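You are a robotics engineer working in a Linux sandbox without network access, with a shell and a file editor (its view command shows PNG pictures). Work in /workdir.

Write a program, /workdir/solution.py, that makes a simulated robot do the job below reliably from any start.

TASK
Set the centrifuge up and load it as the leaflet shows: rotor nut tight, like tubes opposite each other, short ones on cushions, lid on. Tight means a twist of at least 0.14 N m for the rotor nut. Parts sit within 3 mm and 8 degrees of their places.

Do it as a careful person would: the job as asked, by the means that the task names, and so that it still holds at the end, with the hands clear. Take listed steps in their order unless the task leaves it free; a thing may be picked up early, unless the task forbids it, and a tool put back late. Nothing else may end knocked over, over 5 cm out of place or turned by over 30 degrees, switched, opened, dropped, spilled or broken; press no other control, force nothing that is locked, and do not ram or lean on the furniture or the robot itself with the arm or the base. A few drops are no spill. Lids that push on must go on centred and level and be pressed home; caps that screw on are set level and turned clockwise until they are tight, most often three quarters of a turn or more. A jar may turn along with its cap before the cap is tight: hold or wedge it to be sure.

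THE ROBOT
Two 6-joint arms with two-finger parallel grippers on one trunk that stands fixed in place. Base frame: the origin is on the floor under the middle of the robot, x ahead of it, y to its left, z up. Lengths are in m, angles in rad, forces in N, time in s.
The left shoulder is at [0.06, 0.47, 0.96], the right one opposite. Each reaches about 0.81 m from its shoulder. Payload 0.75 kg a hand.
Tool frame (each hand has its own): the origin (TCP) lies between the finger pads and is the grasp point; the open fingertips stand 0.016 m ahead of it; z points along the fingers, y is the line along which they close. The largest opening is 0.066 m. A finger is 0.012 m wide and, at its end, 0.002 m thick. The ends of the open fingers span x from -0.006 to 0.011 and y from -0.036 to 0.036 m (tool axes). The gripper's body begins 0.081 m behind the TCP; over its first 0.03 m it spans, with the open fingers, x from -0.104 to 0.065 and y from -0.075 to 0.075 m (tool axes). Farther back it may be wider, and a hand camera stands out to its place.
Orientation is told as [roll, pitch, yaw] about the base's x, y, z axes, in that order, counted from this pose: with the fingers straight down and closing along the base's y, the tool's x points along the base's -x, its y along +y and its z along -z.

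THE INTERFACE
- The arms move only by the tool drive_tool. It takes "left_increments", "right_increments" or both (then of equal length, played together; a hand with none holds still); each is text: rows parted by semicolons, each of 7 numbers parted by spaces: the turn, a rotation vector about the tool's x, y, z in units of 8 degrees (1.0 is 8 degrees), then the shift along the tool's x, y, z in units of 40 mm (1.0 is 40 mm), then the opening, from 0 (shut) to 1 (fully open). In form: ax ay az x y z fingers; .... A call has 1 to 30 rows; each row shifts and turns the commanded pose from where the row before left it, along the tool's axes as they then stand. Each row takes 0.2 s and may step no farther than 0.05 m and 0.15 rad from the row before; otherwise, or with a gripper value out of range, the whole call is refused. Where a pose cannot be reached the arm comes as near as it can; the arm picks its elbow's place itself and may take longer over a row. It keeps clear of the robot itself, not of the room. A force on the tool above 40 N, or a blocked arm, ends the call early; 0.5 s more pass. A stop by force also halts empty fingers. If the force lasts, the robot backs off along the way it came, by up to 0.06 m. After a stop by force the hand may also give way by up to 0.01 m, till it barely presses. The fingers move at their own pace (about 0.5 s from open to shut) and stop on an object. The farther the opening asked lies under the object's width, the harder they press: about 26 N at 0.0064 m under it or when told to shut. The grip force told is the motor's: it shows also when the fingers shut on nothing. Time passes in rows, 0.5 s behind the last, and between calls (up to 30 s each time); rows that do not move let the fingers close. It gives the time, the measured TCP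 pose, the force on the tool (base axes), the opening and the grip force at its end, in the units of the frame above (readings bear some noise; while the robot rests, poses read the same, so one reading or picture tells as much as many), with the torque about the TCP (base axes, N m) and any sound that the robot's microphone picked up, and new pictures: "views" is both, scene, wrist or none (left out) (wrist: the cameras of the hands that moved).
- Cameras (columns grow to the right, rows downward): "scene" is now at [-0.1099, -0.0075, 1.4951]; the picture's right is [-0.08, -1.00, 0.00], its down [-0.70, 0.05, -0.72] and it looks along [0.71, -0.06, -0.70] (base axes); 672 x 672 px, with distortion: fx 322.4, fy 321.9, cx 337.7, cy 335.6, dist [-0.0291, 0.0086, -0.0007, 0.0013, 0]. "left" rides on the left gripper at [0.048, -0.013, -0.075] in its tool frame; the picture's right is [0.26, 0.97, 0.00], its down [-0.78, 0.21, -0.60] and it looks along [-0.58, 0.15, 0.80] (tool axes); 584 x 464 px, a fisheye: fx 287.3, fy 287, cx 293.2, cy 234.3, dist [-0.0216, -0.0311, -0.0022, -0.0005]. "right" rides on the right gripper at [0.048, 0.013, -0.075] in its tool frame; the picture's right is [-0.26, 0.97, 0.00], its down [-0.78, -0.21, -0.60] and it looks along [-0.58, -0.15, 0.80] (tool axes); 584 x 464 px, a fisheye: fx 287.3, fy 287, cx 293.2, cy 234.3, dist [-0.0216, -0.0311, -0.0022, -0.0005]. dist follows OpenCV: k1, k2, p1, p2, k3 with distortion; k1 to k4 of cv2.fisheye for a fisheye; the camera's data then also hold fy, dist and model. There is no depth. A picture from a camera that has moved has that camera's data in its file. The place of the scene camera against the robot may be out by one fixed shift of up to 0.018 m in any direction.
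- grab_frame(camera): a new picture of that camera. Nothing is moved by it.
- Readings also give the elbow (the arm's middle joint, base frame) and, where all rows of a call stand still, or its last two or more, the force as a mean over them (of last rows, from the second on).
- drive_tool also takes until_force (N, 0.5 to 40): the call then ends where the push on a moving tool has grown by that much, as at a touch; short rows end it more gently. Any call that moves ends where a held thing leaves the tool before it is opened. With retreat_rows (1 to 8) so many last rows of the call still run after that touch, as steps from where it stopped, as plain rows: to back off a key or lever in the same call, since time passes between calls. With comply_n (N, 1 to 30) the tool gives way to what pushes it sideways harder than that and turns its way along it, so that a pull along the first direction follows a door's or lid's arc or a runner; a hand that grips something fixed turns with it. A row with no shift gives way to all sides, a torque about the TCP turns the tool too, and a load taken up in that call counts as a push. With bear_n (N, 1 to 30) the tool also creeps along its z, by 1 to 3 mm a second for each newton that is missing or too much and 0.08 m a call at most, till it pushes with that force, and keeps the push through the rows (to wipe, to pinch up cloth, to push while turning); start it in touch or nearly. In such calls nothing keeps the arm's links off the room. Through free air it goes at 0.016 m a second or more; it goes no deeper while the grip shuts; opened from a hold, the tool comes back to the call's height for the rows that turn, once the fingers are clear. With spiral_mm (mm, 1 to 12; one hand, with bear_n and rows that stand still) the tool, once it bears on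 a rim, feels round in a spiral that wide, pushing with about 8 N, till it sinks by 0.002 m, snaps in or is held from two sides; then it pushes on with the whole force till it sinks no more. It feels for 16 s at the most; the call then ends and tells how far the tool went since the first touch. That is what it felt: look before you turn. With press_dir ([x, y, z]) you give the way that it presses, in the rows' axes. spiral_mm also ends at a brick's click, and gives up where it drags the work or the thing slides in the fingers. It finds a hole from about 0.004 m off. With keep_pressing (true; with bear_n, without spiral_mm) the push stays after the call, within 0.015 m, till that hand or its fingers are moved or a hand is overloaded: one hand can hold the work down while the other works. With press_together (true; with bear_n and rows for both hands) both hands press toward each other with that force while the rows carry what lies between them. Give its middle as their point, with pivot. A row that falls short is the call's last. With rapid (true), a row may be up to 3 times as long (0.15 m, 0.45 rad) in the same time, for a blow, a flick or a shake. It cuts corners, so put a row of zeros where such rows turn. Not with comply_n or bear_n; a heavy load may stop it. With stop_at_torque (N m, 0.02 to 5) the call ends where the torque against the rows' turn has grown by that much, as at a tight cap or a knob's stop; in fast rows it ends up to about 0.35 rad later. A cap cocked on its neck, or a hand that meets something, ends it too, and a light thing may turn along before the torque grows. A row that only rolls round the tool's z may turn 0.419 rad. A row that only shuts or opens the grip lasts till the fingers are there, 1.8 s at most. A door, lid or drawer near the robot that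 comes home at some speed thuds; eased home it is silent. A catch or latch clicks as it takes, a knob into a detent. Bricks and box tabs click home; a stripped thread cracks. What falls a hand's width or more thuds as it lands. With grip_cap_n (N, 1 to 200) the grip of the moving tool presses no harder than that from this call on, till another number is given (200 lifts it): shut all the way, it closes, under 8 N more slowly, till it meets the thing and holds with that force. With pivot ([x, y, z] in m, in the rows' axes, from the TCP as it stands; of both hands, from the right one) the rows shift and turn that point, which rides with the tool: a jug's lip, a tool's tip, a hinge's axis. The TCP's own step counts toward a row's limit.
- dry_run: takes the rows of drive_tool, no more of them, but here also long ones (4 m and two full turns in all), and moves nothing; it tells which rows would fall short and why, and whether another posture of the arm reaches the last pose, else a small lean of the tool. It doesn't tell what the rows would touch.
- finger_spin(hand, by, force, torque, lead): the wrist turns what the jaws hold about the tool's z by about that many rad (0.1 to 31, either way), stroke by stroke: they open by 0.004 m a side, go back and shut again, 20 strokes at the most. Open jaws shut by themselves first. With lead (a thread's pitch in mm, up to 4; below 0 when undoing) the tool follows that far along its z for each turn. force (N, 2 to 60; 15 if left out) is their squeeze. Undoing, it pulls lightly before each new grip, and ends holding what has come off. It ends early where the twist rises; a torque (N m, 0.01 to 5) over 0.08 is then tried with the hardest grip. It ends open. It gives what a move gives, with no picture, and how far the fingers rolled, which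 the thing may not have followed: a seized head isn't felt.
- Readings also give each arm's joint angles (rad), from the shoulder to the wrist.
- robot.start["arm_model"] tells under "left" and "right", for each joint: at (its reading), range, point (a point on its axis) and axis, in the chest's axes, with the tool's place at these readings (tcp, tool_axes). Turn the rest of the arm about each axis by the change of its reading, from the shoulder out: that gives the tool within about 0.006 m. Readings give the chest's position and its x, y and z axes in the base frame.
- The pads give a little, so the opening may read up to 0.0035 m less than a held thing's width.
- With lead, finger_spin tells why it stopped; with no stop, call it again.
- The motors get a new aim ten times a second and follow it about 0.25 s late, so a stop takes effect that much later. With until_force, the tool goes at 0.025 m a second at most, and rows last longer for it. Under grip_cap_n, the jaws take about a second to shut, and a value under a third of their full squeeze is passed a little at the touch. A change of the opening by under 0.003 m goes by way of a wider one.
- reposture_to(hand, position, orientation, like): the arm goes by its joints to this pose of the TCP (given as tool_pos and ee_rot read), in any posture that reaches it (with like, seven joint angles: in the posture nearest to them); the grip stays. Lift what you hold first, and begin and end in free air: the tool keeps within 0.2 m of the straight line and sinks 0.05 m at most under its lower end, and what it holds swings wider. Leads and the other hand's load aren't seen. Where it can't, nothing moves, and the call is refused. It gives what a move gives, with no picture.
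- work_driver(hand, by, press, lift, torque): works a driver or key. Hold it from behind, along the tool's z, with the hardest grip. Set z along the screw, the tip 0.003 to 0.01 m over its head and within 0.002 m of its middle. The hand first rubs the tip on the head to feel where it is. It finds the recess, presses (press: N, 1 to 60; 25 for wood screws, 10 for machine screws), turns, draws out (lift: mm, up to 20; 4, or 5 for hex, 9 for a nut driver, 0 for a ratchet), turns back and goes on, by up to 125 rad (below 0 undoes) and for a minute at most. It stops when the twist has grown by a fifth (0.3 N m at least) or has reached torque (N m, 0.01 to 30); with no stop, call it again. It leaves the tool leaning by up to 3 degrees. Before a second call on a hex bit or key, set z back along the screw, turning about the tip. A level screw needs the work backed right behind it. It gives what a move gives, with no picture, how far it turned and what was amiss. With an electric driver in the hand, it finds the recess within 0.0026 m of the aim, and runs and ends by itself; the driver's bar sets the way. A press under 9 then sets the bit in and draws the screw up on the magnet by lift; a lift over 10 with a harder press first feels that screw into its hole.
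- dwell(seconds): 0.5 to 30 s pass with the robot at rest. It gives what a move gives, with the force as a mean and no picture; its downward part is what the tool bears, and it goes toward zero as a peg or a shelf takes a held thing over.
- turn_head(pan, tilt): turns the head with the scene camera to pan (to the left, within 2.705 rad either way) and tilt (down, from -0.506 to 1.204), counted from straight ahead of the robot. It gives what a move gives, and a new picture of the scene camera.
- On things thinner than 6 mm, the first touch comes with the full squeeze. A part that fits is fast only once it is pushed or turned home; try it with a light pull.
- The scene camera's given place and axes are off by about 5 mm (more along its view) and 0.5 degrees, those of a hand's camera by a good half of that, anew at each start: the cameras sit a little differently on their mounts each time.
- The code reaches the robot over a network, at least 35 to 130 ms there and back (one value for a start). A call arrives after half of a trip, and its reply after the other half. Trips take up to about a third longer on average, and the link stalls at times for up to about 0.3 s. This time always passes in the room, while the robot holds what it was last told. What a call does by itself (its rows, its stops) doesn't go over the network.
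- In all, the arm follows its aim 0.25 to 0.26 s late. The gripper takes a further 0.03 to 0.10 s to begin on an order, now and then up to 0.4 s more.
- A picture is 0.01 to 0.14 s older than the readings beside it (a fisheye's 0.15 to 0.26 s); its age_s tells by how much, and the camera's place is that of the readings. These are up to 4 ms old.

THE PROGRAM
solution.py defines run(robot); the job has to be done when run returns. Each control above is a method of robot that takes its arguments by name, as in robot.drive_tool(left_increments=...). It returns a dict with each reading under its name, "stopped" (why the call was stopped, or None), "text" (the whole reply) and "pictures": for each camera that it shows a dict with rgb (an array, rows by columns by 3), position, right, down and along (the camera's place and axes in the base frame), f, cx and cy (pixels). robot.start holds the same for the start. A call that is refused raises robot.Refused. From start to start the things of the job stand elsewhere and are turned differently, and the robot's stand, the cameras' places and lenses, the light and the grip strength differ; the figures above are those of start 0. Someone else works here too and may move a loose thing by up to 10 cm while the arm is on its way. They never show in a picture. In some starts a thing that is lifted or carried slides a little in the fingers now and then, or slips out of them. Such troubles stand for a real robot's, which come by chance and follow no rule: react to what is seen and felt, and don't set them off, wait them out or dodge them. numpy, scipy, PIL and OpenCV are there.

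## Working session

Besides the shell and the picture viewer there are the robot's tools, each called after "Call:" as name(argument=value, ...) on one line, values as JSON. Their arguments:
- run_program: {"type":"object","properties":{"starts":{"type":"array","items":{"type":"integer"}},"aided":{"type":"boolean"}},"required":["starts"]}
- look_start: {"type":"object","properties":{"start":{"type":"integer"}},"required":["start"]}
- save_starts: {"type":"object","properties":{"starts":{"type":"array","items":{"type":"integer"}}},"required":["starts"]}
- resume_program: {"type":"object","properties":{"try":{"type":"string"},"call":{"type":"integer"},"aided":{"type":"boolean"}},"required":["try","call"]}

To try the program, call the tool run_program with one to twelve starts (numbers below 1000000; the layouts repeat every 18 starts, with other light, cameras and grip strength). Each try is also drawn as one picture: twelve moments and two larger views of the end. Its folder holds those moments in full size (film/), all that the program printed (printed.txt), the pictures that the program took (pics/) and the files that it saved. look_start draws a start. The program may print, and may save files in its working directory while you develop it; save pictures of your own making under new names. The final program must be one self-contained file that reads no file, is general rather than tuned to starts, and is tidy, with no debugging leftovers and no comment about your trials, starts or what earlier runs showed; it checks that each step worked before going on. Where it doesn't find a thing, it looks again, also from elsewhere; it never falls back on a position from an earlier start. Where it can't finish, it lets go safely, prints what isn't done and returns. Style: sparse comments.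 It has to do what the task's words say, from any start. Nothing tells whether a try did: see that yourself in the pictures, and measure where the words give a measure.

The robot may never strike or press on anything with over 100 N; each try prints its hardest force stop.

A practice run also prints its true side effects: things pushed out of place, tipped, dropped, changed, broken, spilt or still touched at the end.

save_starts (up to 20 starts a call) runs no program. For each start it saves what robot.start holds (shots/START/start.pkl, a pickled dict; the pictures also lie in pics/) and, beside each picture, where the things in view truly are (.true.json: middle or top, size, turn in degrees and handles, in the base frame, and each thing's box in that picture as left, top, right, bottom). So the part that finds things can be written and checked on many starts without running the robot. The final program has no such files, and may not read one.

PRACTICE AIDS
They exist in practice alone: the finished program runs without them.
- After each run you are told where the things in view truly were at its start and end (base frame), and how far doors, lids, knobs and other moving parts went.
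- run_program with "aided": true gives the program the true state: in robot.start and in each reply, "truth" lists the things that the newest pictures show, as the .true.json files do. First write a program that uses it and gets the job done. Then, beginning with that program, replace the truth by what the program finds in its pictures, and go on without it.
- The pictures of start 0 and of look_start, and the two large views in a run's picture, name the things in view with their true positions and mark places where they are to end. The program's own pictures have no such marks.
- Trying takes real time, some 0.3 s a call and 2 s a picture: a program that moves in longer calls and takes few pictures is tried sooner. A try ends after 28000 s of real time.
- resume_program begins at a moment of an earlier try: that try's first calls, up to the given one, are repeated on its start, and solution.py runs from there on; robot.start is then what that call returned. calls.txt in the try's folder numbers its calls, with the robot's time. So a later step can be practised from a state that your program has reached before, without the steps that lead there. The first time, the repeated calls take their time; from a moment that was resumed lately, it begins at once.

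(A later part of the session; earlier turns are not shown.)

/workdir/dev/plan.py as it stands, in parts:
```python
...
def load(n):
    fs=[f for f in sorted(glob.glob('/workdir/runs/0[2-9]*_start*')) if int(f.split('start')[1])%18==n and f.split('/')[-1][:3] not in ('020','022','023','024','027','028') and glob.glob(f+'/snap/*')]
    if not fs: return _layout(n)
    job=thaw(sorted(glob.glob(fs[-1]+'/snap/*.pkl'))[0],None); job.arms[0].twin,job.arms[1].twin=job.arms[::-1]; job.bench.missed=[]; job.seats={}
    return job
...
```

```bash
cd /workdir && cat src/p8_job.py
```

```text
# ---------------------------------------------------------------- picking and placing

def gripped(kind, hold):
    """A part's pose in the hand once the pads have squared it between them."""
    point, direction = carry(hold, [0, 0, kind.grip_height]) * [1, 0, 1], unit(axis(hold) * [1, 0, 1])
    T = twist([*np.cross(axis(hold), direction), 0, 0, 0]) @ hold
    return move(point - carry(T, [0, 0, kind.grip_height])) @ T


class Handler(Station):
    def miss(self, part, grip, why):
        self.bench.forget(part)
        self.planner.failed.append(grip)
        raise Trouble(why % part.kind.name)

    def approach(self, arm, part, seat):
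        """Brings the open hand over a part, and looks at it from there."""
        bench, kind = self.bench, part.kind
        arm.fix, self.watcher = np.eye(4), None if self.watcher is arm else self.watcher
        T = self.planner.grip(arm, part, seat)[1]
        for inertia in (0.15, 0.6, 3):
            self.planner.failed.append(T)
            self.travel(arm, arm.joints(standoff(T)), kind.opening)
            self.planner.failed.pop()
            view, before = arm.look(), part.T
            self.notice(view, part)
            view = bench.unhidden(view, part)
            matched = bench.refine([view], part, 8 * MM)
            show('far', view, part.outline, part.T)  #D
            note('far', kind.name, arm.side, '%.2f' % matched, '%.2f' % likeness(view, kind, part.T)[0], len(view.outline(kind.outline, part.T)), six(part.T), ((pos(part.T) - pos(before)) / MM).round(1))  #D
            if matched < 0.35:
                part.T = before
                self.miss(part, T, 'the %s is not where it was')
            cost, T = self.planner.grip(arm, part, seat, inertia)
            note('  grip', round(cost, 1), six(inv(T) @ part.T), arm.joints(T).round(2))  #D
            if cost > HOPELESS:
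                break
            if norm(untwist(inv(T) @ arm.pose())[:3]) < 0.6:
                return view, T
        raise Trouble('no grip was found on the %s' % kind.name)

    def pick(self, arm, part, seat):
        bench, kind = self.bench, part.kind
        far, T = self.approach(arm, part, seat)
        arm.glide(move(0, 0, 0.065) @ T, move(0, 0, 0.028) @ T)
        near, before = bench.unhidden(arm.look(), part), part.T
        bench.refine([far, near], part, 0)
        part.T, matched = fit([near], part.outline, part.T, spread(0.5 * (kind not in TUBES), [3, 3, 0.5]), move(part.middle()), (3, 2, 2))
        show('near', near, part.outline, part.T)  #D
        note('  near %.2f' % matched, len(near.outline(kind.outline, part.T)), ((pos(part.T) - pos(before)) / MM).round(1), six(part.T))  #D
        if matched < 0.3:
            self.miss(part, T, 'the %s is not where it was')
        T = move(carry(part.T, [0, 0, kind.grip_height]) - carry(before, [0, 0, kind.grip_height])) @ T
        arm.settle(T, spread(1.5, [0.7, 1, 1]))
        arm.jaws(0)
        note('  shut %.1f' % (arm.opening / MM), six(inv(arm.pose() @ move(PAD)) @ T @ move(PAD)))  #D
        if not -6.5 * MM < arm.opening - 2 * kind.grip_radius < 4 * MM:
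            self.miss(part, T, 'the fingers missed the %s')
        arm.held, arm.hold, arm.source = part, gripped(kind, inv(arm.pose()) @ part.T), pos(part.T)
        self.lift(arm, 0.03 * UP if part.lying() else (0.06 if bench.aboard(part) else 0.03) * axis(part.T))

    def find_held(self, arm, views, seat):
        """The pose of the held part in pictures, also where it has slid or swung in the fingers."""
        part = arm.held
        shape, about, sigma = seat.showing(seat.offset(part)[2]), arm.pose() @ move(PAD), spread([1.5, 4, 1.5], [2, 1, 2])
        if part.kind.lies:
            T, lean = part.T, steps(0.05, 0.0125)
            for twists in (grid(0, steps(0.3, 0.025), 0, steps(7 * MM, MM), 0, steps(9 * MM, 1.5 * MM)),
                           grid(lean, 0, lean, 0, steps(MM, 0.5 * MM), 0),
                           grid(0, steps(0.15, 0.0125), 0, steps(3 * MM, 0.5 * MM), 0, steps(4 * MM, MM))):
                T = search(views, shape, T, twists, about, 1.2 * sigma)
            T, matched = fit(views, shape, T, 1.2 * sigma, about, (3, 2, 2, 2), part.T)
        else:
            T = search(views, shape, part.T, grid(0, 0, steps(0.3, 0.03), 0, 0, 0)) if part.kind is ROTOR else part.T
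            T, matched = fit(views, shape, T, sigma, about, (8, 6, 4, 3, 2, 2))
            if matched < 0.75:
                slid = search(views, shape, T, grid(0, steps(0.35, 0.05), 0, steps(0.008, 0.002), 0, steps(0.01, 0.002)), about)
                slid, better = fit(views, shape, slid, sigma, about)
                note('  slid %.2f %.2f' % (matched, better), six(inv(about) @ slid @ inv(T) @ about))  #D
                T = slid if better > matched + 0.08 else T
        for v in views: show('held', v, shape, T)  #D
        note('  held %.2f' % matched, [len(v.outline(shape, T)) for v in views], six(inv(about) @ T @ inv(part.T) @ about), 'to seat', six(inv(seat.pose()) @ T))  #D
        return T

    def measure(self, arm, seat, earlier=None):
        """Finds the held part against its seat. An earlier picture shows the same hold before another background."""
        part, own = arm.held, arm.look()
        views = [own] if isinstance(seat, Stopover) else self.sight(arm, own)
        if not views:
            return False
        arm.correct(np.eye(4))
        if earlier:
            earlier.T = own.T
        if earlier or not part.kind.lies:
            part.T = self.find_held(arm, (views if own in views else [own]) + ([earlier] if earlier else []), seat)
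            arm.hold = inv(arm.pose()) @ part.T
        if own not in views:
            shape = seat.showing(seat.offset(part)[2])
            T, matched = fit(views, shape, part.T, spread(0.5, [3, 3, 2]), move(part.middle()), (8, 6, 4, 3, 2, 2))
            for v in views: show('held', v, shape, T)  #D
            note('  watched %.2f' % matched, [len(v.outline(shape, T)) for v in views], six(inv(part.T) @ T), 'to seat', six(inv(seat.pose()) @ T))  #D
            arm.correct(T @ inv(part.T))
        if seat.host.kind is SLEEVE:
            clear, host = [view.without(part.hulls()) for view in views], seat.host
            T, matched = fit(clear, collar_outline, host.T, spread(0, [0.7, 0.7, 0.3]), spans=(4, 3, 2, 2))
            note('  host %.2f' % matched, six(inv(host.T) @ T))  #D
            show('host', clear[0], collar_outline, T)  #D
            host.T = T if matched > 0.55 else host.T
        return True

    def coax(self, arm, seat, spin):
        """Lifts, shifts and twists a part that has caught on a rim. Returns whether it came free."""
        caught = seat.offset(arm.held)[2]
        entered = caught < seat.sunk - 2.8 * MM and seat.sunk
        for k in range(6 if entered else 3):
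            aside = (1.0 if entered else 1.5) * (1 + 0.1 * k) * MM * np.array([np.cos(2.4 * k), np.sin(2.4 * k)])
            hand = spin @ rz((-1) ** k * 0.17) @ inv(arm.hold)
            arm.nudge(seat.pose() @ move(*aside, caught + (2.5 if entered else 4) * MM) @ hand, 0)
            note('    up', (seat.offset(arm.held) / MM).round(1), (aside / MM).round(1))  #D
            stopped = arm.nudge(seat.pose() @ move(*aside, caught - (5 if entered else 3.5) * MM) @ hand, 0)
            note('   coax', seat.kind.name[:3], k, 'V1', '%.1f' % ((caught - seat.rims[-1]) / MM), (seat.offset(arm.held) / MM - [0, 0, caught / MM]).round(1), (aside / MM).round(1), arm.force)  #D
            if stopped or seat.offset(arm.held)[2] < caught - 2.2 * MM:
                return not stopped
        return False

    def lower(self, arm, seat, spin):
        """Feeds the held part down its seat's axis in even steps. Returns whether it went all the way."""
        owed, free, patience, unloaded = 0.0, arm.bias, 2, arm.force[2]
        for _ in range(50):
            *off, height = seat.offset(arm.held)
            note('   lower', six(inv(seat.pose() @ spin) @ arm.held.T)[:2], (seat.offset(arm.held) / MM).round(1), arm.force, round(owed / MM))  #D
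            free = arm.bias if owed < MM else free
            at_rim = height > seat.enough and any(-8 * MM < height - rim < 1.5 * MM for rim in seat.rims)
            landing = isinstance(seat, Stopover) and height < 3 * MM
            unloaded = unloaded if landing else arm.force[2]
            if height < seat.release + MM or landing and (owed > 1.5 * MM or arm.force[2] > unloaded + 4):
                break
            if owed > (3.2 if at_rim else 6) * MM:
                arm.bias, owed, patience = free, 0.0, patience - 1
                if at_rim and patience >= 0 and self.coax(arm, seat, spin):
                    continue
                break
            to_rim = min((height - rim for rim in seat.rims if height > rim), default=None)
            if to_rim is None:
                step, off = 10 * MM if height < seat.rims[-1] - 6 * MM else 5 * MM, 0.5 * np.array(off)
            else:
                step, off = 5 * MM if to_rim < 4.5 * MM else (to_rim - 2.5 * MM) / np.ceil((to_rim - 2.5 * MM) / 0.007), (0, 0)
            step = min(3.5 * MM if landing else step, height - seat.release + MM)
            if arm.nudge(seat.pose() @ move(*off, height - step) @ spin @ inv(arm.hold)):
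                break
            owed = max(0, owed + 0.7 * step - height + seat.offset(arm.held)[2])
        arm.bias = free
        return seat.offset(arm.held)[2] < seat.release + MM

    def poise(self, arm, seat):
        """Holds the part over its seat, measured. Returns its turn about the seat's axis."""
        for _ in range(3):
            cost, spin = self.planner.spin(arm, seat)
            if cost > HOPELESS:
                break
            ready, home = (seat.pose(height) @ spin @ inv(arm.hold) for height in (seat.rims[0] + 0.022, seat.release))
            above = move(0, 0, max(0.02, CARRY_HEIGHT - carry(ready @ arm.hold, np.vstack(seat.kind.hulls))[:, 2].min())) @ ready
            note('place', seat.kind.name, round(cost, 1), arm.joints(ready).round(2))  #D
            if not isinstance(seat, Stopover):
                self.watch(arm.twin, arm.joints(np.array([above, ready, home])))
            self.travel(arm, arm.joints(above))
            earlier = arm.look() if seat.kind.lies else None
            arm.glide(ready)
            found = self.measure(arm, seat, earlier)
            if found and axis(arm.held.T) @ axis(seat.pose()) > np.cos(10 * DEG):
                return spin
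            self.lift(arm)
            if not found:
                self.relocate(arm.twin, self.bench.machine.T)
        raise Trouble('the %s could not be held over its place' % seat.kind.name)

    def insert(self, arm, seat):
        for attempt in range(5):
            spin = self.poise(arm, seat)
            if not (self.lower(arm, seat, spin) and seat.kind.lies or isinstance(seat, Stopover)):
                arm.slacken()
                self.measure(arm, seat)
            x, y, height = seat.offset(arm.held)
            if height < seat.enough and (np.hypot(x, y) < 4.5 * MM or isinstance(seat, Stopover)):
                return spin
            note('blocked', attempt)  #D
            self.lift(arm, max(seat.rims[0] + 0.012 - height, 0.008) * axis(seat.pose()))
        raise Trouble('the %s would not go in' % seat.kind.name)

    def place(self, arm, seat):
        bench, part = self.bench, arm.held
        spin = self.insert(arm, seat)
        if seat.sunk and seat.kind is not CUSHION and abs(bench.rotor_turn() - ROTOR_TURN) > 3 * DEG:
            height = seat.offset(part)[2]
            note('turn back %.1f' % (bench.rotor_turn() / DEG))  #D
            for _ in range(2):
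                bench.turn_rotor(np.clip(ROTOR_TURN - bench.rotor_turn(), -3 * DEG, 3 * DEG))
                arm.nudge(seat.pose(height) @ spin @ inv(arm.hold))
        arm.slacken()
        part.T, arm.held = seat.pose(), None
        arm.jaws(2 * seat.kind.grip_radius + seat.gape)
        self.lift(arm, 0.02 * axis(seat.pose()))
        if not isinstance(seat, Stopover):
            self.inspect(arm, seat, part)
            part.seated, seat.part = True, part

    def inspect(self, arm, seat, part):
        """Makes sure that a part has stayed in its seat."""
        views, shape, kind = self.sight(arm), seat.showing(0), seat.kind
        part.T = seat.pose()
        if not views:
            return
        if kind is CUSHION:
            collar = views[0].project(carry(seat.host.T, hoop(0.0098, SLEEVE.length, 36, ANY)[:, :3]))
            note('  collar %.2f' % views[0].at(views[0].mask(None), collar).mean())  #D
            show('after', views[0], collar_outline, seat.host.T)  #D
            if views[0].at(views[0].mask(None), collar).mean() > 0.2:
                part.T = seat.pose(seat.enough)
                raise Trouble('the cushion has not gone down its sleeve')
            return
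        T = search(views, shape, part.T, grid(0, 0, 0, 0, 0, np.arange(-0.004, seat.enough + 0.01, 0.002)))
        T, matched = fit(views, shape, T, spread(1, 1), move(part.middle()))
        x, y, z = carry(inv(part.T) @ T, [0, 0, kind.length]) - [0, 0, kind.length]
        for v in views: show('after', v, shape, T)  #D
        note('  after %.2f' % matched, [len(v.outline(shape, T)) for v in views], six(inv(seat.pose()) @ T), np.array([x, y, z]) / MM)  #D
        if matched < 0.3:
            self.bench.forget(part)
            raise Trouble('the %s is not in its place' % kind.name)
        part.T = move(carry(T, [0, 0, kind.length]) - carry(part.T, [0, 0, kind.length])) @ part.T
        if np.hypot(x, y) > 4.5 * MM or z > min(seat.enough, 4 * MM):
            part.T = T
            raise Trouble('the %s does not sit right' % kind.name)

    def lay_down(self, arm, point):
        """Lets the held part go just over a free place, however it hangs in the fingers."""
        part, (turn, tilt) = arm.held, np.array(list(itertools.product(TURNS, steps(0.6, 0.3)))).T
        R = aim(turn, tilt)
        low = carry(R, np.vstack([carry(arm.hold, np.vstack(part.kind.hulls)), hand_points(arm.side, STROKE)]))[..., 2].min(1)
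        middle = carry(R @ arm.hold, [[0, 0, part.kind.length / 2]])[:, 0]
        T = move(point - middle * [1, 1, 0] + (2 * MM - low)[:, None] * UP) @ R
        handy = axis(R @ arm.hold) @ unit((SHOULDER[arm.side] - point) * [1, 1, 0])
        T = T[self.planner.cost(arm, [T], arm.opening + GAPE, [part], 100 * (middle[:, 2] - low) - 2 * handy).argmin()]
        self.travel(arm, arm.joints(move(0, 0, 0.14) @ T))
        arm.glide(move(0, 0, 0.015) @ T)
        arm.settle(T, spread(3, 1.5), 0.006)
        arm.held = None
        self.bench.forget(part)
        arm.jaws(arm.opening + 2 * GAPE)
        self.lift(arm)

    def recover(self):
        """Gets the hands up and empty after something has gone wrong."""
        for arm in self.arms:
            if arm.held and arm.opening < arm.held.kind.grip_radius:
                self.bench.forget(arm.held)
                arm.held = None
            if not arm.held and arm.pose()[2, 3] < CARRY_HEIGHT:
                arm.jaws(arm.opening + GAPE)
                self.lift(arm)
        for arm in (a for a in self.arms if a.held):
            self.lift(arm)
            arm.correct(inv(arm.fix))
            places = self.planner.stopovers(arm.held, False) or [Stopover(arm.held.kind, arm.source)]
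            place = min(places, key=lambda place: min(self.planner.spin(arm, place)[0], HOPELESS) + norm(pos(place.pose()) - SHOULDER[arm.side]))
            try:
                self.place(arm, place)
            except Trouble:
                if not arm.held or arm.opening < arm.held.kind.grip_radius:
                    raise
                self.lay_down(arm, pos(place.pose()))

    def bring(self, arm, part, seat):
        self.pick(arm, part, seat)
        if isinstance(seat, Bed):
            self.lay_down(arm, pos(seat.pose()))
        else:
            self.place(arm, seat)
        snapshot(self)  #D

    def persist(self, step, done, tries):
        """Repeats a step till a goal is reached, setting things right after each mishap."""
        mishap = None
        for _ in range(tries):
            try:
                self.recover()
                mishap = None
                if done():
                    return
                step()
            except (Trouble, self.robot.Refused) as trouble:
                print(trouble)
                note('TROUBLE', trouble)  #D
                mishap = trouble
        if mishap or not done():
            raise mishap or Trouble('too many tries')

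    def fill(self, seats):
        def step():
            empty = [seat for seat in seats if not seat.part]
            for kind in (k for k in KINDS if any(seat.kind is k for seat in empty)):
                self.hunt(kind)
            self.bring(*self.planner.next_move(self.arms, empty))

        self.persist(step, lambda: all(seat.part for seat in seats), 3 * len(seats) + 7)
        return [seat.part for seat in seats]
```

```bash
cd /workdir && cat src/p9_job.py; cat dev/rec.py dev/dbg.py; cat dev/x11.py
```

```text
# ---------------------------------------------------------------- the job

class Job(Handler):
    def slide(self, by):
        """Shifts the empty centrifuge along x with the shut fingers of both hands in its bowl."""
        bench, way, starts = self.bench, np.array([np.sign(by), 0, 0]), []
        spindle, reach = pos(bench.machine.T), abs(by) + 0.009
        turn, tilt, roll = np.array(list(itertools.product(TURNS, np.arange(5, 60, 5) * DEG, TURNS))).T
        for arm in self.arms:
            side, P = np.array([0, -MIRROR[arm.side], 0]), hand_points(arm.side, 0)
            T = move(spindle + (LEDGE - 0.024) * UP + 0.03 * way + 0.05 * side) @ aim(turn, tilt) @ rz(roll) @ move(-PAD)
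            across = ((carry(T, P) - spindle) @ side).min(1)
            extra = (strain(arm.joints(move((reach + 0.035) * way) @ T)) + 20 * (axis(T) @ way - 0.2) ** 2 + tilt
                     + 300 * np.maximum(0.03 - across, 0))
            cost = self.planner.cost(arm, [T], 0, extra=extra)
            T, free = T[cost.argmin()], np.arange(0, 0.06, MM)[:, None] * way
            touch = move(free[np.argmax(bench.gap(carry(move(free) @ T, P)).min(1) < 0)]) @ T
            note('slide', arm.side, round(cost.min(), 1), six(T), arm.joints(T).round(2))  #D
            if cost.min() > 3 * EASY:
                raise Trouble('the %s hand cannot shift the centrifuge' % arm.side)
            arm.fix, self.watcher = np.eye(4), None
            self.travel(arm, arm.joints(move(0.09 * UP) @ T), 0)
            starts.append((arm, T, touch))
        for arm, T, touch in starts:
            arm.glide(T, touch)

        def gone():
            return np.mean([(pos(arm.pose()) - pos(touch)) @ way for arm, _, touch in starts])

        def push(arm, touch, ahead):
            above = arm.pose()[2, 3] - touch[2, 3]
            rise = np.clip(0.5 * MM * (arm.force[2] - 5), -above, 2 * MM)
            note('   push', round(gone() / MM), round(above / MM), arm.force)  #D
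            return arm.nudge(move(ahead * way + (above + rise) * UP) @ touch, 0.6)

        for _ in range(50):
            ahead = min(gone() + 0.008, reach + 0.002)
            if gone() > reach or any(push(arm, touch, ahead) for arm, _, touch in starts):
                break
        shift = gone() * way
        for arm, T, _ in starts:
            arm.slacken()
        for arm, T, _ in starts:
            arm.glide(move(shift) @ T, move(shift + 0.09 * UP) @ T)
        self.relocate(self.nearest(spindle), move(shift - 0.007 * way) @ bench.machine.T)

    def clear_away(self, kind, spot):
        """Moves a part from a spot to a handier place."""
        def left():
            self.hunt(kind)
            return [part for part in self.bench.all(kind) if norm(part.middle() - spot) < 0.025]

        def step():
            cost, arm, part, place = self.planner.relay(self.arms, left()[0], deck=False)
            if cost > HOPELESS:
                self.bench.forget(part)
                raise Trouble('no hand can get at the %s' % kind.name)
            self.bring(arm, part, place)

        self.persist(step, lambda: not left(), 6)

    def make_room(self):
        """Draws the centrifuge forward off parts that are shut in behind it, and leaves it near its place."""
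        machine, needs = self.bench.machine, self.planner.room_needed(self.arms)
        origin, need, aims = pos(machine.T), max(needs.values(), default=0), iter((0.018, 0.026, 0.033))
        try:
            if need:
                self.slide(-need)
            for kind, spot in [(part.kind, part.middle()) for part in needs if need > 0.04]:
                self.clear_away(kind, spot)
        finally:
            self.persist(lambda: self.slide(origin[0] - next(aims) - machine.T[0, 3]), lambda: norm(pos(machine.T) - origin) < 0.041, 3)

    def tighten(self, nut, rotor):
        """Runs the nut down the stud, stroke by stroke, till it takes well over the twist that is asked for."""
        spindle = pos(self.bench.machine.T)
        arm, grip_point = self.nearest(spindle), move(PAD)
        x, y, _ = spindle - SHOULDER[arm.side]
        width, level = 2 * NUT.grip_radius, rotor.T[2, 3] + HUB_TOP + 0.0125

        def pads(angle, rise=0.0):
            return move(*spindle[:2], level + rise) @ aim(np.arctan2(y, x) + angle, 25 * DEG)

        def swing(angles, speed, rise=0.0):
            arm.follow(arm.joints(pads(angles, rise) @ inv(grip_point)), speed)

        def resistance():
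            return -(arm.torque @ axis(arm.pose())) / np.cos(25 * DEG)

        def state(tag):  #D
            T = inv(pads(0)) @ arm.pose() @ grip_point  #D
            note(tag, ((pos(arm.pose() @ grip_point) - pos(pads(0))) / MM).round(1), '%.1f' % (wrap(heading(arm.pose()) - heading(pads(0))) / DEG), arm.force, arm.torque, '%.2f' % resistance(), '%.1f' % (arm.opening / MM))  #D

        arc = np.arange(70, -71, -10) * DEG
        arc = arc[self.planner.cost(arm, [pads(arc) @ inv(grip_point)], width + GAPE, [nut]) < EASY - 2]
        note('arc', arm.side, (arc / DEG).round())  #D
        self.watch(arm.twin, arm.joints(pads(arc) @ inv(grip_point)))
        self.travel(arm, arm.joints(pads(arc[len(arc) // 2], 0.06) @ inv(grip_point)), width + GAPE)
        arm.glide(pads(arc[len(arc) // 2], 0.03) @ inv(grip_point))
        self.sight(arm)
        arm.glide(pads(arc[0], 0.03) @ inv(grip_point))
        free = []
        for _ in range(60):
            arm.settle(pads(arc[0]) @ inv(grip_point), spread(4, 1.5))
            arm.jaws(width - 0.0047)
            state('gripped')  #D
            if arm.opening < width - 0.004:
                raise Trouble('the fingers missed the rotor nut')
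            swing(arc[1:], 1.5)
            state('turned')  #D
            free.append(resistance())
            drift = norm((pos(arm.pose() @ grip_point) - spindle)[:2])
            arm.jaws(width + GAPE)
            if free[-1] > np.median(free) + 0.12 or drift > 3.5 * MM or len(free) % 10 == 0:
                middle = len(arc) // 3
                swing(arc[:middle - 1 if middle else None:-1][1:], 2, 0.004)
                arm.settle(pads(arc[middle]) @ inv(grip_point), spread(4, 1))
                arm.jaws(0)
                for angle in arc[middle] - np.arange(1, 9) * 3 * DEG:
                    swing(np.array([angle]), 1)
                    state('proof')  #D
                    if resistance() > min(np.median(free), 0.1) + 0.22:
                        arm.slacken()
                        arm.jaws(width + GAPE)
                        self.lift(arm, 0.025 * UP)
                        return arm
                arm.jaws(width + GAPE)
                swing(arc[middle + 2::-1], 2, 0.004)
            else:
                swing(arc[-2::-1], 2, 0.004)
        raise Trouble('the rotor nut did not get tight')

    def fasten(self, nut, rotor):
        views = self.sight(self.tighten(nut, rotor))
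        home = rotor.T @ move(0, 0, HUB_TOP)
        T, matched = fit(views, NUT.outline, search(views, NUT.outline, home, grid(0, 0, 0, 0, 0, steps(0.01, MM))), spread(1, 1))
        for v in views: show('nut', v, NUT.outline, T)  #D
        note('nut %.2f' % matched, six(inv(home) @ T))  #D
        nut.T = home @ move(0, 0, pos(inv(home) @ T)[2])
        snapshot(self)  #D

    def press(self, lid):
        """Presses the lid home by its knob."""
        knob = carry(lid.T, [0, 0, LID.length])
        arm = self.nearest(knob)
        x, y, _ = knob - SHOULDER[arm.side]
        T = move(knob) @ aim(np.arctan2(y, x), 20 * DEG) @ move(-0.0037, 0, -0.016)
        self.travel(arm, arm.joints(move(0, 0, 0.04) @ T), 0)
        self.sight(arm)
        arm.glide(move(0, 0, 0.01) @ T)
        arm.settle(move(0, 0, 0.002) @ T, spread(3, 1.5))
        arm.bear(-UP, 12)
        note('pressed', six(inv(T) @ arm.pose()), arm.force)  #D
        self.lift(arm, 0.03 * UP)
        return arm

    def work(self):
        bench, machine, hub = self.bench, self.bench.machine, ROTOR_FOOT
        self.task = 'finding the things'
        if not bench.parts:  #D
            self.survey()
            self.seats = {}  #D
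            snapshot(self)  #D
        def memo(key, seats): return self.__dict__.setdefault('seats', {}).setdefault(key, seats)  #D
        if 'room' not in self.__dict__.setdefault('seats', {}):  #D
            self.task = 'making room behind the centrifuge'
            self.make_room()
            self.seats['room'] = 1  #D
            snapshot(self)  #D
        self.task = 'the damper ring'
        self.fill(memo('ring', [Seat(RING, machine, move(0, 0, BASE_TOP), (STUD_TOP - BASE_TOP, SHAFT_TOP - BASE_TOP), 0.002, 0.02)]))
        self.task = 'the rotor'
        rotor, = self.fill(memo('rotor', [Seat(ROTOR, machine, move(0, 0, hub) @ rz(ROTOR_TURN), (STUD_TOP - hub, SHAFT_TOP - hub), 0.002, 0.025)]))
        self.task = 'the rotor nut'
        nut, = self.fill(memo('nut', [Seat(NUT, rotor, move(0, 0, HUB_TOP + 0.0072), (0.009,), -0.003, 0.0045)]))
        self.persist(lambda: self.fasten(nut, rotor), lambda: pos(inv(rotor.T) @ nut.T)[2] < HUB_TOP + 0.003, 3)
        self.task = 'the sleeves'
        sleeves = self.fill(memo('sleeves', [Seat(SLEEVE, rotor, rz(k * 60 * DEG) @ MOUTH @ move(0, 0, -0.058), (0.058,), 0.008, 0.03, 0.058)
                             for k in range(6)]))
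        self.task = 'the cushions'
        seats = memo('cushions', [Seat(CUSHION, sleeve, move(0, 0, 0.002), (0.064,), 0.055, 0.059, 0.064) for sleeve in sleeves])
        if 'pair' not in self.seats:  #D
            self.hunt(CUSHION)
            self.seats['pair'] = self.planner.easiest_pair(self.arms, seats)  #D
        k = self.seats['pair']  #D
        self.fill(seats[k::3])
        self.task = 'the tubes'
        self.fill(memo('tubes', [Seat(kind, sleeve, move(0, 0, 0.085 - kind.length), (kind.length - 0.019,), 0.008, kind.length - 0.044, kind.length - 0.019)
                   for kind, sleeve in zip(TUBES * 2, sleeves[k:] + sleeves[:k])]))
        self.task = 'the lid'
        lid, = self.fill(memo('lid', [Seat(LID, machine, move(0, 0, DECK - 0.008), (0.008,), -0.003, 0.002)]))
        self.inspect(self.press(lid), self.seats['lid'][0], lid)

    def finish(self):
        self.persist(lambda: None, lambda: True, 1)
        for arm in self.arms:
            self.park(arm)


def run(robot):
    robot = Recorder(robot)  #D
    job = restore(robot) or Job(robot)  #D
    try:
        job.work()
        job.finish()
    except (Trouble, Missing) as trouble:
        print('Not done:', job.task, trouble)
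        note('NOT DONE', job.task, trouble)  #D
    except Done: pass  #D
    except Exception:  #D
        import traceback; note(traceback.format_exc()); raise  #D
    finally:  #D
        finish(robot)  #D

LIMIT = 4200
class Recorder:
    """Passes calls on to the robot and keeps the replies."""
    def __init__(s, robot):
        s.robot, s.Refused, s.start, s.n, s.t0 = robot, robot.Refused, robot.start, 0, time.time()
        s.f = open('calls.pkl', 'wb'); s.keep('start', {}, robot.start); s.truth = robot.start.get('truth'); s.pics = 0; s.busy = 0
    def keep(s, name, kw, r):
        r = {k: v for k, v in r.items() if k not in SHOULDER and k != 'scene'}
        if r.get('pictures'): r['pictures'] = {c: {**p, 'rgb': cv2.imencode('.png', p['rgb'])[1]} for c, p in r['pictures'].items()}
        pickle.dump((name, kw, r), s.f); s.f.flush()
    def __getattr__(s, name):
        def call(**kw):
            if time.time() - s.t0 > LIMIT: raise Done('time')
            t = time.time(); r = getattr(s.robot, name)(**kw); s.busy += time.time() - t; s.n += 1; s.keep(name, kw, r)
            if r.get('pictures'): s.truth = r.get('truth'); s.pics += 1
            return r
        return call
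def records(folder):
    out = []
    with open(folder + '/calls.pkl', 'rb') as f:
        while True:
            try: out.append(pickle.load(f))
            except EOFError: return out
def unpack(r):
    r = dict(r)
    if r.get('pictures'): r['pictures'] = {c: {**p, 'rgb': cv2.imdecode(p['rgb'], 1)} for c, p in r['pictures'].items()}
    return r
class Done(BaseException): pass
class Replayer:
    def __init__(s, folder, n=0):
        s.log = records(folder); s.n = n; s.start = unpack(s.log[n][2]); s.Refused = KeyError; s.truth = s.start.get('truth'); s.t0 = time.time(); s.pics = 0; s.busy = 0
    def __getattr__(s, name):
        def call(**kw):
            s.n += 1
            if s.n >= len(s.log) or s.log[s.n][0] != name: raise Done((s.n, name))
            r = unpack(s.log[s.n][2])
            if r.get('pictures'): s.truth = r.get('truth')
            return r
        return call
LOG={'t0':time.time(),'robot':None,'shows':[],'f':None,'n':0}
def note(*a):
    r=LOG['robot']
    if LOG['f'] is None: LOG['f']=open('log.txt','w') if r is not None and not isinstance(r,Replayer) else sys.stdout
    print('%3d %4d'%(r.n if r else 0,time.time()-LOG['t0']),*a,file=LOG['f'],flush=True)
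def show(tag,view,shape,T):
    r=LOG['robot']; E=view.outline(shape,T)
    if not len(E): return
    uv=view.project(E[:,:3]); c=(uv.min(0)+uv.max(0))/2; h=int(max(45,np.ptp(uv,axis=0).max()/2+15))
    os.makedirs('show',exist_ok=True); LOG['n']+=1
    cv2.imwrite('show/%04d_%03d_%s.jpg'%(r.n,LOG['n'],tag),draw(view,[E],c=c.astype(int),h=h,sc=190/h,text='%d %s'%(r.n,tag),gain=1.3))
class _P(pickle.Pickler):
    def persistent_id(s,o):
        if isinstance(o,Kind): return o.name
        if isinstance(o,(Recorder,Replayer)): return 'robot'
        if isinstance(o,type) and o.__name__ in ('Job','Arm','Bench','Planner','Part','Seat','Stopover','Bed'): return 'class '+o.__name__
def snapshot(job):
    r=LOG['robot']; os.makedirs('snap',exist_ok=True)
    with open('snap/%04d.pkl'%r.n,'wb') as f: _P(f).dump(job)
    note('snapshot',round(time.time()-LOG['t0']))
def thaw(path,robot):
    class U(pickle.Unpickler):
        def persistent_load(s,i): return robot if i=='robot' else globals()[i[6:]] if i.startswith('class ') else [k for k in KINDS if k.name==i][0]
    job=U(open(path,'rb')).load(); job.planner.__dict__.setdefault('failed',[]); return job
def restore(robot):
    LOG['robot']=robot; LOG['t0']=time.time()
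    if robot.start['clock']<1: return None
    path=open('/workdir/dev/resume.txt').read().strip(); robot.n=int(os.path.basename(path)[:-4])
    job=thaw(path,robot); job.arms[0].twin,job.arms[1].twin=job.arms[::-1]; job.__dict__.setdefault('watcher',None); job.bench.__dict__.setdefault('missed',[])
    for a in job.arms:
        if a.side+'_tool_pos' in robot.start: a.read(robot.start)
        a.__dict__.setdefault('bias',np.zeros(6)); a.reposture(a.q)
    return job
def finish(robot):
    note('end: %d calls %d pics, %.0f s, %.0f s waiting'%(robot.n,robot.pics,time.time()-LOG['t0'],robot.busy))
import pickle, json, glob, os, sys, time
np.set_printoptions(linewidth=200, suppress=True, precision=2)
def draw(view, Es=(), c=None, h=None, sc=2, gain=1.0, blind=False, text='', flip=True):
    im=np.clip(255*(view.rgb[...,::-1]/255.)**(1/gain),0,255).astype(np.uint8)
    if blind: im[view.blind>0]=im[view.blind>0]//2+np.array([0,40,0],np.uint8)
    if c is None: x0=y0=0; W,H=view.size
    else: x0,y0,W,H=c[0]-h,c[1]-h,2*h,2*h
    M=np.array([[sc,0,-x0*sc+(sc-1)/2],[0,sc,-y0*sc+(sc-1)/2]],float)
    im=cv2.warpAffine(im,M,(int(W*sc),int(H*sc)),flags=cv2.INTER_CUBIC)
    for i,E in enumerate(Es):
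        for q in view.project(np.atleast_2d(E)[:,:3]):
            if np.all(abs(q)<3000): cv2.circle(im,tuple((M@[q[0],q[1],1]*16).astype(int)),14,[(0,255,0),(0,255,255),(255,255,0),(255,0,255)][i%4],-1,cv2.LINE_AA,4)
    if flip and view.fisheye: im=im[::-1,::-1].copy()
    if text: cv2.putText(im,text,(4,16),0,0.5,(0,255,255),1)
    return im
def tile(ims,cols,out='/workdir/v/a.png'):
    ims=list(ims); H=max(i.shape[0] for i in ims); W=max(i.shape[1] for i in ims)
    ims=[cv2.copyMakeBorder(i,0,H-i.shape[0],0,W-i.shape[1],0) for i in ims]
    while len(ims)%cols: ims.append(np.zeros_like(ims[0]))
    cv2.imwrite(out,np.vstack([np.hstack(ims[i:i+cols]) for i in range(0,len(ims),cols)]))
def six(T): v=untwist(T); return np.r_[v[:3]/DEG,v[3:]/MM].round(1)
def truth(s): return json.load(open(f'/workdir/shots/{s}/pics/000_scene.true.json'))['things']
def true_machine(s):
    c=[t for t in truth(s) if t['name']=='centrifuge'][0]
    return move(*c['centre'][:2],TABLE)@rz(np.radians(c['yaw']+90))@move(0.025,0,0)
NAMES={'damper ring':'RING','rotor':'ROTOR','tube sleeve':'SLEEVE','tube cushion':'CUSHION','short green-capped tube':'GREEN_TUBE','purple-capped tube':'PURPLE_TUBE','yellow-capped tube':'YELLOW_TUBE'}
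def true_parts(things):
    out=[]
    for t in things:
        k=globals().get(NAMES.get(t['name'],'LID' if 'lid' in t['name'] else 'NUT' if 'nut' in t['name'] else '-'))
        if k: out.append((k,move(*t['centre'][:2],t['foot_top_z'][0])@rz(np.radians(t['yaw'])),t))
    return out
def all_true(lists):
    out=[]
    for things in lists:
        for k,T,t in true_parts(things or []):
            if not any(k is k2 and norm(pos(T)-pos(T2))<0.004 for k2,T2,_ in out): out.append((k,T,t))
    return out

# ---- experiment: the cushion in a cup
TIP = np.array([0.0037, 0, 0.0165])
def cup_outline(eye): return hoop(CUP, HOLDER_TOP, 36, DARK)
def cup_truth(job):
    return [(t['centre'], t.get('tilt'), t['foot_top_z']) for t in job.robot.truth or [] if 'cushion' in t['name'] and t['centre'][0] > 0.4]
def raw(arm, rows, **o):
    text = '; '.join(' '.join('%.6f' % v for v in (*np.array(r[:6]) / np.repeat([8 * DEG, 0.04], 3), r[6] / STROKE)) for r in rows)
    arm.grip = rows[-1][6] / STROKE
    r = arm.call('drive_tool', **{arm.side + '_increments': text}, **o)
    if r['stopped']: note('STOP', r['stopped'])
def wiggle(w, n=12, a=0.1):
    s = np.array([0, 1, 0, -1, 0, 1, 0, -1, 0, 0, 0, 0, 0, 0, 0, 0, 0, 0, 0][:n + 1]) * a
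    return [[0, 0, d, 0, 0, 0, w] for d in np.diff(s)]
def cups_test(job, index):
    b, arm, pl = job.bench, job.arms[0], job.planner
    def over(i, az=None):
        arm.fix = np.eye(4); cup = b.trays[0] @ HOLDERS[i]
        if az is None:
            T = move(pos(cup) + 0.035 * UP) @ aim(TURNS, 0) @ move(-TIP)
            az = TURNS[pl.cost(arm, [T], 0.03).argmin()]
        T = move(pos(cup) + HOLDER_TOP * UP) @ aim(az, 0) @ move(-TIP)
        job.travel(arm, arm.joints(move(0.12 * UP) @ T), 0.024)
        view = arm.look(); b.trays[0], m = fit([view], tray_outline, b.trays[0], spread([0, 0, 1], [4, 4, 0]), cup, (9, 6, 4, 3))
        cup = b.trays[0] @ HOLDERS[i]; T = move(pos(cup) + HOLDER_TOP * UP) @ aim(az, 0) @ move(-TIP)
        arm.glide(move(0.06 * UP) @ T, move(0.018 * UP) @ T)
        return recentre(cup), az
    def recentre(cup):
        view = arm.look()
        cup2, m = fit([view], cup_outline, cup, spread(0, [3, 3, 0]), spans=(10, 7, 4, 3, 2))
        show('cup', view, cup_outline, cup2); note('cup %.2f' % m, six(inv(cup) @ cup2)[3:], six(cup2)[3:], cup_truth(job))
        return cup2
    def tip(cup, point=TIP): return ((carry(arm.pose(), point) - pos(cup) - HOLDER_TOP * UP) / MM).round(1)
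    def down(): return (-UP @ arm.pose()[:3, :3]).tolist()
    def start(cup, az, w, tilt=0):
        T = move(pos(cup) + (HOLDER_TOP + 0.002) * UP) @ aim(az, tilt) @ move(-TIP)
        arm.jaws(w); arm.settle(T, spread(1.5, [0.5, 0.5, 1]), 0.007)
        note('start w %.1f' % (arm.opening / MM), tip(cup), arm.force); return T
    def back(T):
        arm.slacken(); arm.glide(move(0.016 * UP) @ T, speed=0.3)
    cup, az = over(index + 1)
    for w in (0.023, 0.016, 0.014, 0.012, 0.006, 0.0):
        T = start(cup, az, w)
        for f in (5, 12, 24):
            raw(arm, wiggle(w), bear_n=f, press_dir=down())
            note('DEPTH w %.0f f %d' % (w / MM, f), '%.1f' % (arm.opening / MM), tip(cup), arm.force)
        if w in (0.014, 0.0): arm.look()
        back(T); cup = recentre(cup)
    job.lift(arm)
    cup, az = over(index)
    def result(tag, T):
        w = arm.opening
        back(T); arm.glide(move(0.03 * UP) @ T, speed=0.3); arm.look()
        note('RESULT', tag, 'shut %.1f lifted %.1f' % (w / MM, arm.opening / MM), cup_truth(job))
        if arm.opening > 0.006:
            arm.glide(move(0.012 * UP) @ T, speed=0.3); arm.settle(T, spread(1.5, [0.5, 0.5, 1]), 0.005)
            arm.jaws(0.02); back(T)
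        arm.jaws(0.024); arm.glide(move(0.016 * UP) @ T)
    for w, f, cap in ((0.015, 10, 200), (0.014, 10, 200), (0.015, 18, 200), (0.014, 18, 200), (0.013, 18, 200), (0.016, 26, 200), (0.0145, 26, 200),
                      (0.0135, 26, 200), (0.015, 18, 8), (0.014, 26, 8), (0.017, 18, 200), (0.019, 18, 12)):
        T = start(cup, az, w)
        raw(arm, wiggle(w, 14), bear_n=f, press_dir=down(), grip_cap_n=cap)
        note('in w %.1f f %d' % (w / MM, f), '%.1f' % (arm.opening / MM), tip(cup), arm.force)
        arm.look()
        raw(arm, wiggle(w, 6, 0) + wiggle(0, 8, 0), bear_n=f, press_dir=down())
        note('shut', '%.1f' % (arm.opening / MM), tip(cup), arm.force)
        result('A w %.1f f %d cap %d' % (w / MM, f, cap), T); cup = recentre(cup)
    for lean, w, cap, keep in ((28, 0.026, 8, 0), (-28, 0.026, 8, 0), (28, 0.026, 25, 0), (-28, 0.026, 25, 1), (15, 0.024, 4, 0), (-15, 0.024, 8, 0), (0, 0.022, 8, 0)):
        s = 1 if lean >= 0 else -1
        point = TIP + [0, s * (w / 2 - 0.0006), 0]; R = aim(az, 0); u = s * R[:3, 1]
        def pose(l, y, z): return move(pos(cup) + (HOLDER_TOP + z) * UP + y * u) @ R @ rx(-l * DEG) @ move(-point)
        T = pose(lean, 0.007, 0.002); note('B', lean, 'lean check', axis(T) @ u, 'cost', pl.cost(arm, [pose(lean, 0.007, 0.02)[None]], w))
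        arm.jaws(w); arm.glide(pose(0, 0.007, 0.03), pose(lean, 0.007, 0.025), pose(lean, 0.007, 0.012)); arm.settle(T, spread(1.5, [0.5, 0.5, 1]), 0.005)
        note('start', tip(cup, point), u)
        raw(arm, wiggle(w, 12, 0.03), bear_n=6, press_dir=down(), grip_cap_n=cap); note('in', tip(cup, point), arm.force); arm.look(); note(cup_truth(job))
        arm.slacken(); z = tip(cup, point)[2] * MM
        if not keep:
            for k, l in enumerate((0.66, 0.33, 0)): arm.nudge(pose(lean * l, 0.0025 + 0.0045 * l, min(z, -0.008) - 0.001))
        note('upright', tip(cup, point), arm.force); arm.look(); note(cup_truth(job))
        raw(arm, wiggle(0, 10, 0), comply_n=2); note('shut', '%.1f' % (arm.opening / MM), tip(cup, point), arm.force)
        arm.slacken(); P = arm.pose()
        for h in (4, 8, 12, 18):
            arm.nudge(move(h * MM * UP) @ P, 0.6); arm.look(); note('lift', h, '%.1f' % (arm.opening / MM), tip(cup, point), arm.force, cup_truth(job))
        arm.glide(move(0.04 * UP) @ P, speed=0.3)
        T = move(pos(cup) + (HOLDER_TOP + 0.002) * UP) @ aim(az, 0) @ move(-TIP); arm.glide(move(0.03 * UP) @ T)
        result('B %d cap %d' % (lean, cap), T); cup = recentre(cup)
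_room = Job.make_room
def make_room(job):
    if len(job.bench.all(CUSHION)) < 2 and job.robot.start.get('truth') and any(t['name'] == 'damper ring' and abs(t['centre'][0] - 0.565) + abs(t['centre'][1] - 0.503) < 0.006 for t in job.robot.start['truth']):
        cups_test(job, 3); raise Done
    _room(job)
Job.make_room = make_room
```

```bash
cd /workdir && cat dev/tip.py dev/plan.py dev/ld.py dev/raw.py; ls shots | tr '\n' ' '; python3 - <<'E'
import json
for t in json.load(open('/workdir/shots/8/pics/000_scene.true.json'))['things']: print({k:v for k,v in t.items() if k!='box'})
E
```

```text
exec(open('/workdir/dev/ld.py').read())
def note(*a): pass
job=thaw(sorted(glob.glob('runs/032_start62/snap/*.pkl'))[0],None); b=job.bench; pl=job.planner; arm=job.arms[0]
b.parts=[]; tray0=b.trays[0]; print(six(tray0), six(b.machine.T))
CUPK=Kind('cup',0,None,[(0.013,0.004,0.028,DARK)],(0.021,0.013))
def tipped(tray,a):
    T=tray@move(0,TRAY_HALF[1],0)@rx(-a)@move(0,-TRAY_HALF[1],0)
    low=carry(T,[[0,0.125,0],[0,0.125,0.01],[0,0.113,0.028]])[...,2].min(-1)
    return move(0,0,TABLE-low)@T
G=grips(CUPK); ang=np.arange(0,161,10)*DEG
for dx,dy,dyaw in [(0,0,0),(0,0.06,0),(0,0.09,0),(0,0.12,0),(0,0.09,-20),(0,0.06,-20),(0,0.09,20),(0,0.12,20),(0.04,0.09,0)]:
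    tray=move(dx,dy,0)@tray0@rz(dyaw*DEG)
    b.trays[0]=tray
    c0=pl.cost(arm,[tray@HOLDERS[0]@G],CUPK.opening)
    b.trays[0]=move(0,5,0)
    ok=c0<8; Gs=G[ok]; idx=np.argwhere(ok)
    C=np.array([pl.cost(arm,[tipped(tray,a)@HOLDERS[0]@Gs],0.026) for a in ang]); C[0]=c0[ok]
    q=np.array([arm.joints(tipped(tray,a)@HOLDERS[0]@Gs) for a in ang]); jump=abs(np.diff(q,axis=0)).max(-1)
    C[1:]+=np.where(jump>0.7,50,0)
    cum=np.maximum.accumulate(C,0); s=''
    for k in (13,14,15,16):
        if ok.any():
            i=cum[k].argmin(); s+=' | %d: %.1f tilt %d turn %d'%(ang[k]/DEG+.5,cum[k,i],round(TILTS[idx[i,0]]/DEG),round(TURNS[idx[i,1]]/DEG))
    print(dx,dy,dyaw,ok.sum(),s,flush=True)
# planner-only walk through the job, from the survey snapshots of earlier runs
exec(open('/workdir/dev/ld.py').read()); exec(open('/workdir/dev/lay.py').read())
out=[]
def note(*a):
    if a[0]=='slide': out.append('slide%s%.1f'%(a[1][0],a[2]))
    if a[0]=='room' and a[1]: out.append(str([(k[:4],c) for k,c in a[1]]))
    if a[0]=='pairs' and V: out.append(str(a[1].round(1).tolist()))
    if a[0]=='TROUBLE': out.append('!!'+str(a[1]))
V=os.environ.get('V')
snapshot=lambda *a:0
class Stop(BaseException): pass
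def bring(s,a,p,seat):
    c,T=s.planner.grip(a,p,seat); q=a.joints(T); a.held,a.hold=p,inv(T)@p.T
    e=a.joints(seat.pose(max(seat.release,0))@s.planner.spin(a,seat)[1]@inv(a.hold))[2] if not isinstance(seat,Bed) else 9; a.held=None
    tilt=np.degrees(np.arctan2(-axis(a.hold)[0],-axis(a.hold)[2]))
    if V or c>3.5 or e<0.7 or isinstance(seat,Stopover) or p.kind is CUSHION: out.append('%s:%s%.1f/%.0f/e%.2f,%.2f%s'%(p.kind.name[:3],a.side[0],c,tilt,q[2],e,'>%s'%pos(seat.pose())[:2].round(2) if isinstance(seat,Stopover) else ''))
    p.T=seat.pose()
    if not isinstance(seat,Stopover): p.seated=True; seat.part=p
oslide=Job.slide
def slide(s,by):
    n=[0]
    def travel(*a):
        n[0]+=1
        if n[0]==2: raise Stop
    s.travel=travel
    try: oslide(s,by)
    except Stop: pass
    s.bench.machine.T=move(by*0.93,0,0)@s.bench.machine.T
def hunt(s,k):
    while sum(p.kind is k for p in s.bench.parts)<k.count:
        out.append('(added %s)'%k.name); s.bench.parts.append(Part(k,s.planner.stopovers(Part(k,move(0,0,0)),False)[0].pose()))
def fasten(s,nut,rotor): nut.T=rotor.T@move(0,0,HUB_TOP)
Job.bring,Job.slide,Job.hunt,Job.fasten,Job.press,Job.inspect,Job.recover=bring,slide,hunt,fasten,lambda *a:0,lambda *a:0,lambda *a:0
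def load(n):
    fs=[f for f in sorted(glob.glob('/workdir/runs/0[2-9]*_start*')) if int(f.split('start')[1])%18==n and f.split('/')[-1][:3] not in ('020','022','023','024','027','028') and glob.glob(f+'/snap/*')]
    if not fs: return _layout(n)
    job=thaw(sorted(glob.glob(fs[-1]+'/snap/*.pkl'))[0],None); job.arms[0].twin,job.arms[1].twin=job.arms[::-1]; job.bench.missed=[]; job.seats={}
    return job
for n in map(int,sys.argv[1:]):
    t0=time.time(); job=load(n); job.robot=type('R',(),{'Refused':KeyError}); del out[:]
    for a in job.arms: a.q=job.home(a)
    try: job.work()
    except (Trouble,Missing) as t: out.append('FAIL %s'%t)
    print('L%d'%n,' '.join(out).replace("'",''),'%.0fs'%(time.time()-t0),flush=True)
import glob, os
for f in sorted(glob.glob('/workdir/'+os.environ.get('SRC','src')+'/p*.py'))+['/workdir/dev/dbg.py','/workdir/dev/rec.py']: exec(compile(open(f).read(),f,'exec'))
# raw.py RUN n... : raw pictures at call numbers, upscaled crop
exec(open('/workdir/dev/ld.py').read())
R=records(glob.glob('/workdir/runs/'+sys.argv[1]+'*')[0]); ims=[]
crop=[int(x) for x in os.environ['C'].split(',')] if 'C' in os.environ else None
for n in sys.argv[2:]:
    r=unpack(R[int(n)][2])
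    for c,p in (r.get('pictures') or {}).items():
        v=View(p); v.rgb=p['rgb'].astype(np.float32)
        ims.append(draw(v,c=crop[:2],h=crop[2],sc=320/crop[2],text='%s %s'%(n,c),gain=1.3) if crop else draw(v,sc=1.1,text='%s %s'%(n,c),gain=1.3))
    if os.environ.get('T'):
        for t in r.get('truth') or []:
            if os.environ['T'] in t['name']: print(n,{k:v for k,v in t.items() if k not in('box','handles')})
tile(ims,min(len(ims),3))
0 1 10 11 12 13 14 15 16 17 2 3 4 5 6 7 8 9 {'name': 'centrifuge', 'centre': [0.423, -0.015, 0.794], 'size': [0.24, 0.29, 0.108], 'yaw': -87.0, 'tilt': 0, 'foot_top_z': [0.74, 0.848]}
{'name': 'damper ring', 'centre': [0.565, 0.503, 0.745], 'size': [0.036, 0.036, 0.01], 'yaw': -7.0, 'tilt': 0, 'foot_top_z': [0.74, 0.75]}
{'name': 'rotor', 'centre': [0.44, 0.285, 0.767], 'size': [0.152, 0.171, 0.046], 'yaw': -90.0, 'tilt': 0, 'foot_top_z': [0.744, 0.79]}
{'name': 'tube sleeve', 'centre': [0.651, 0.138, 0.773], 'size': [0.024, 0.022, 0.066], 'yaw': -103.0, 'tilt': 0, 'foot_top_z': [0.74, 0.806]}
{'name': 'yellow-capped tube', 'centre': [0.555, -0.228, 0.785], 'size': [0.016, 0.016, 0.083], 'yaw': -87.0, 'tilt': 0, 'foot_top_z': [0.744, 0.827]}
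{'name': 'tube sleeve', 'centre': [0.439, 0.149, 0.777], 'size': [0.024, 0.022, 0.066], 'yaw': -8.0, 'tilt': 0, 'foot_top_z': [0.744, 0.81]}
{'name': 'purple-capped tube', 'centre': [0.56, -0.348, 0.785], 'size': [0.016, 0.016, 0.083], 'yaw': -87.0, 'tilt': 0, 'foot_top_z': [0.744, 0.827]}
{'name': 'tube sleeve', 'centre': [0.537, 0.169, 0.777], 'size': [0.024, 0.022, 0.066], 'yaw': 119.0, 'tilt': 0, 'foot_top_z': [0.744, 0.81]}
{'name': 'tube cushion', 'centre': [0.261, 0.22, 0.75], 'size': [0.013, 0.013, 0.02], 'yaw': 29.0, 'tilt': 0, 'foot_top_z': [0.74, 0.76]}
{'name': 'short green-capped tube', 'centre': [0.541, -0.549, 0.771], 'size': [0.016, 0.016, 0.063], 'yaw': -114.0, 'tilt': 0, 'foot_top_z': [0.74, 0.803]}
{'name': 'tube sleeve', 'centre': [0.616, 0.192, 0.773], 'size': [0.024, 0.022, 0.066], 'yaw': 167.0, 'tilt': 0, 'foot_top_z': [0.74, 0.806]}
{'name': 'yellow-capped tube', 'centre': [0.559, -0.308, 0.785], 'size': [0.016, 0.016, 0.083], 'yaw': -87.0, 'tilt': 0, 'foot_top_z': [0.744, 0.827]}
{'name': 'tube sleeve', 'centre': [0.607, 0.33, 0.773], 'size': [0.024, 0.022, 0.066], 'yaw': -85.0, 'tilt': 0, 'foot_top_z': [0.74, 0.806]}
{'name': 'purple-capped tube', 'centre': [0.557, -0.268, 0.785], 'size': [0.016, 0.016, 0.083], 'yaw': -87.0, 'tilt': 0, 'foot_top_z': [0.744, 0.827]}
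{'name': 'tube sleeve', 'centre': [0.517, 0.433, 0.773], 'size': [0.024, 0.022, 0.066], 'yaw': 31.0, 'tilt': 0, 'foot_top_z': [0.74, 0.806]}
{'name': 'short green-capped tube', 'centre': [0.62, -0.164, 0.771], 'size': [0.016, 0.016, 0.063], 'yaw': 143.0, 'tilt': 0, 'foot_top_z': [0.74, 0.803]}
```

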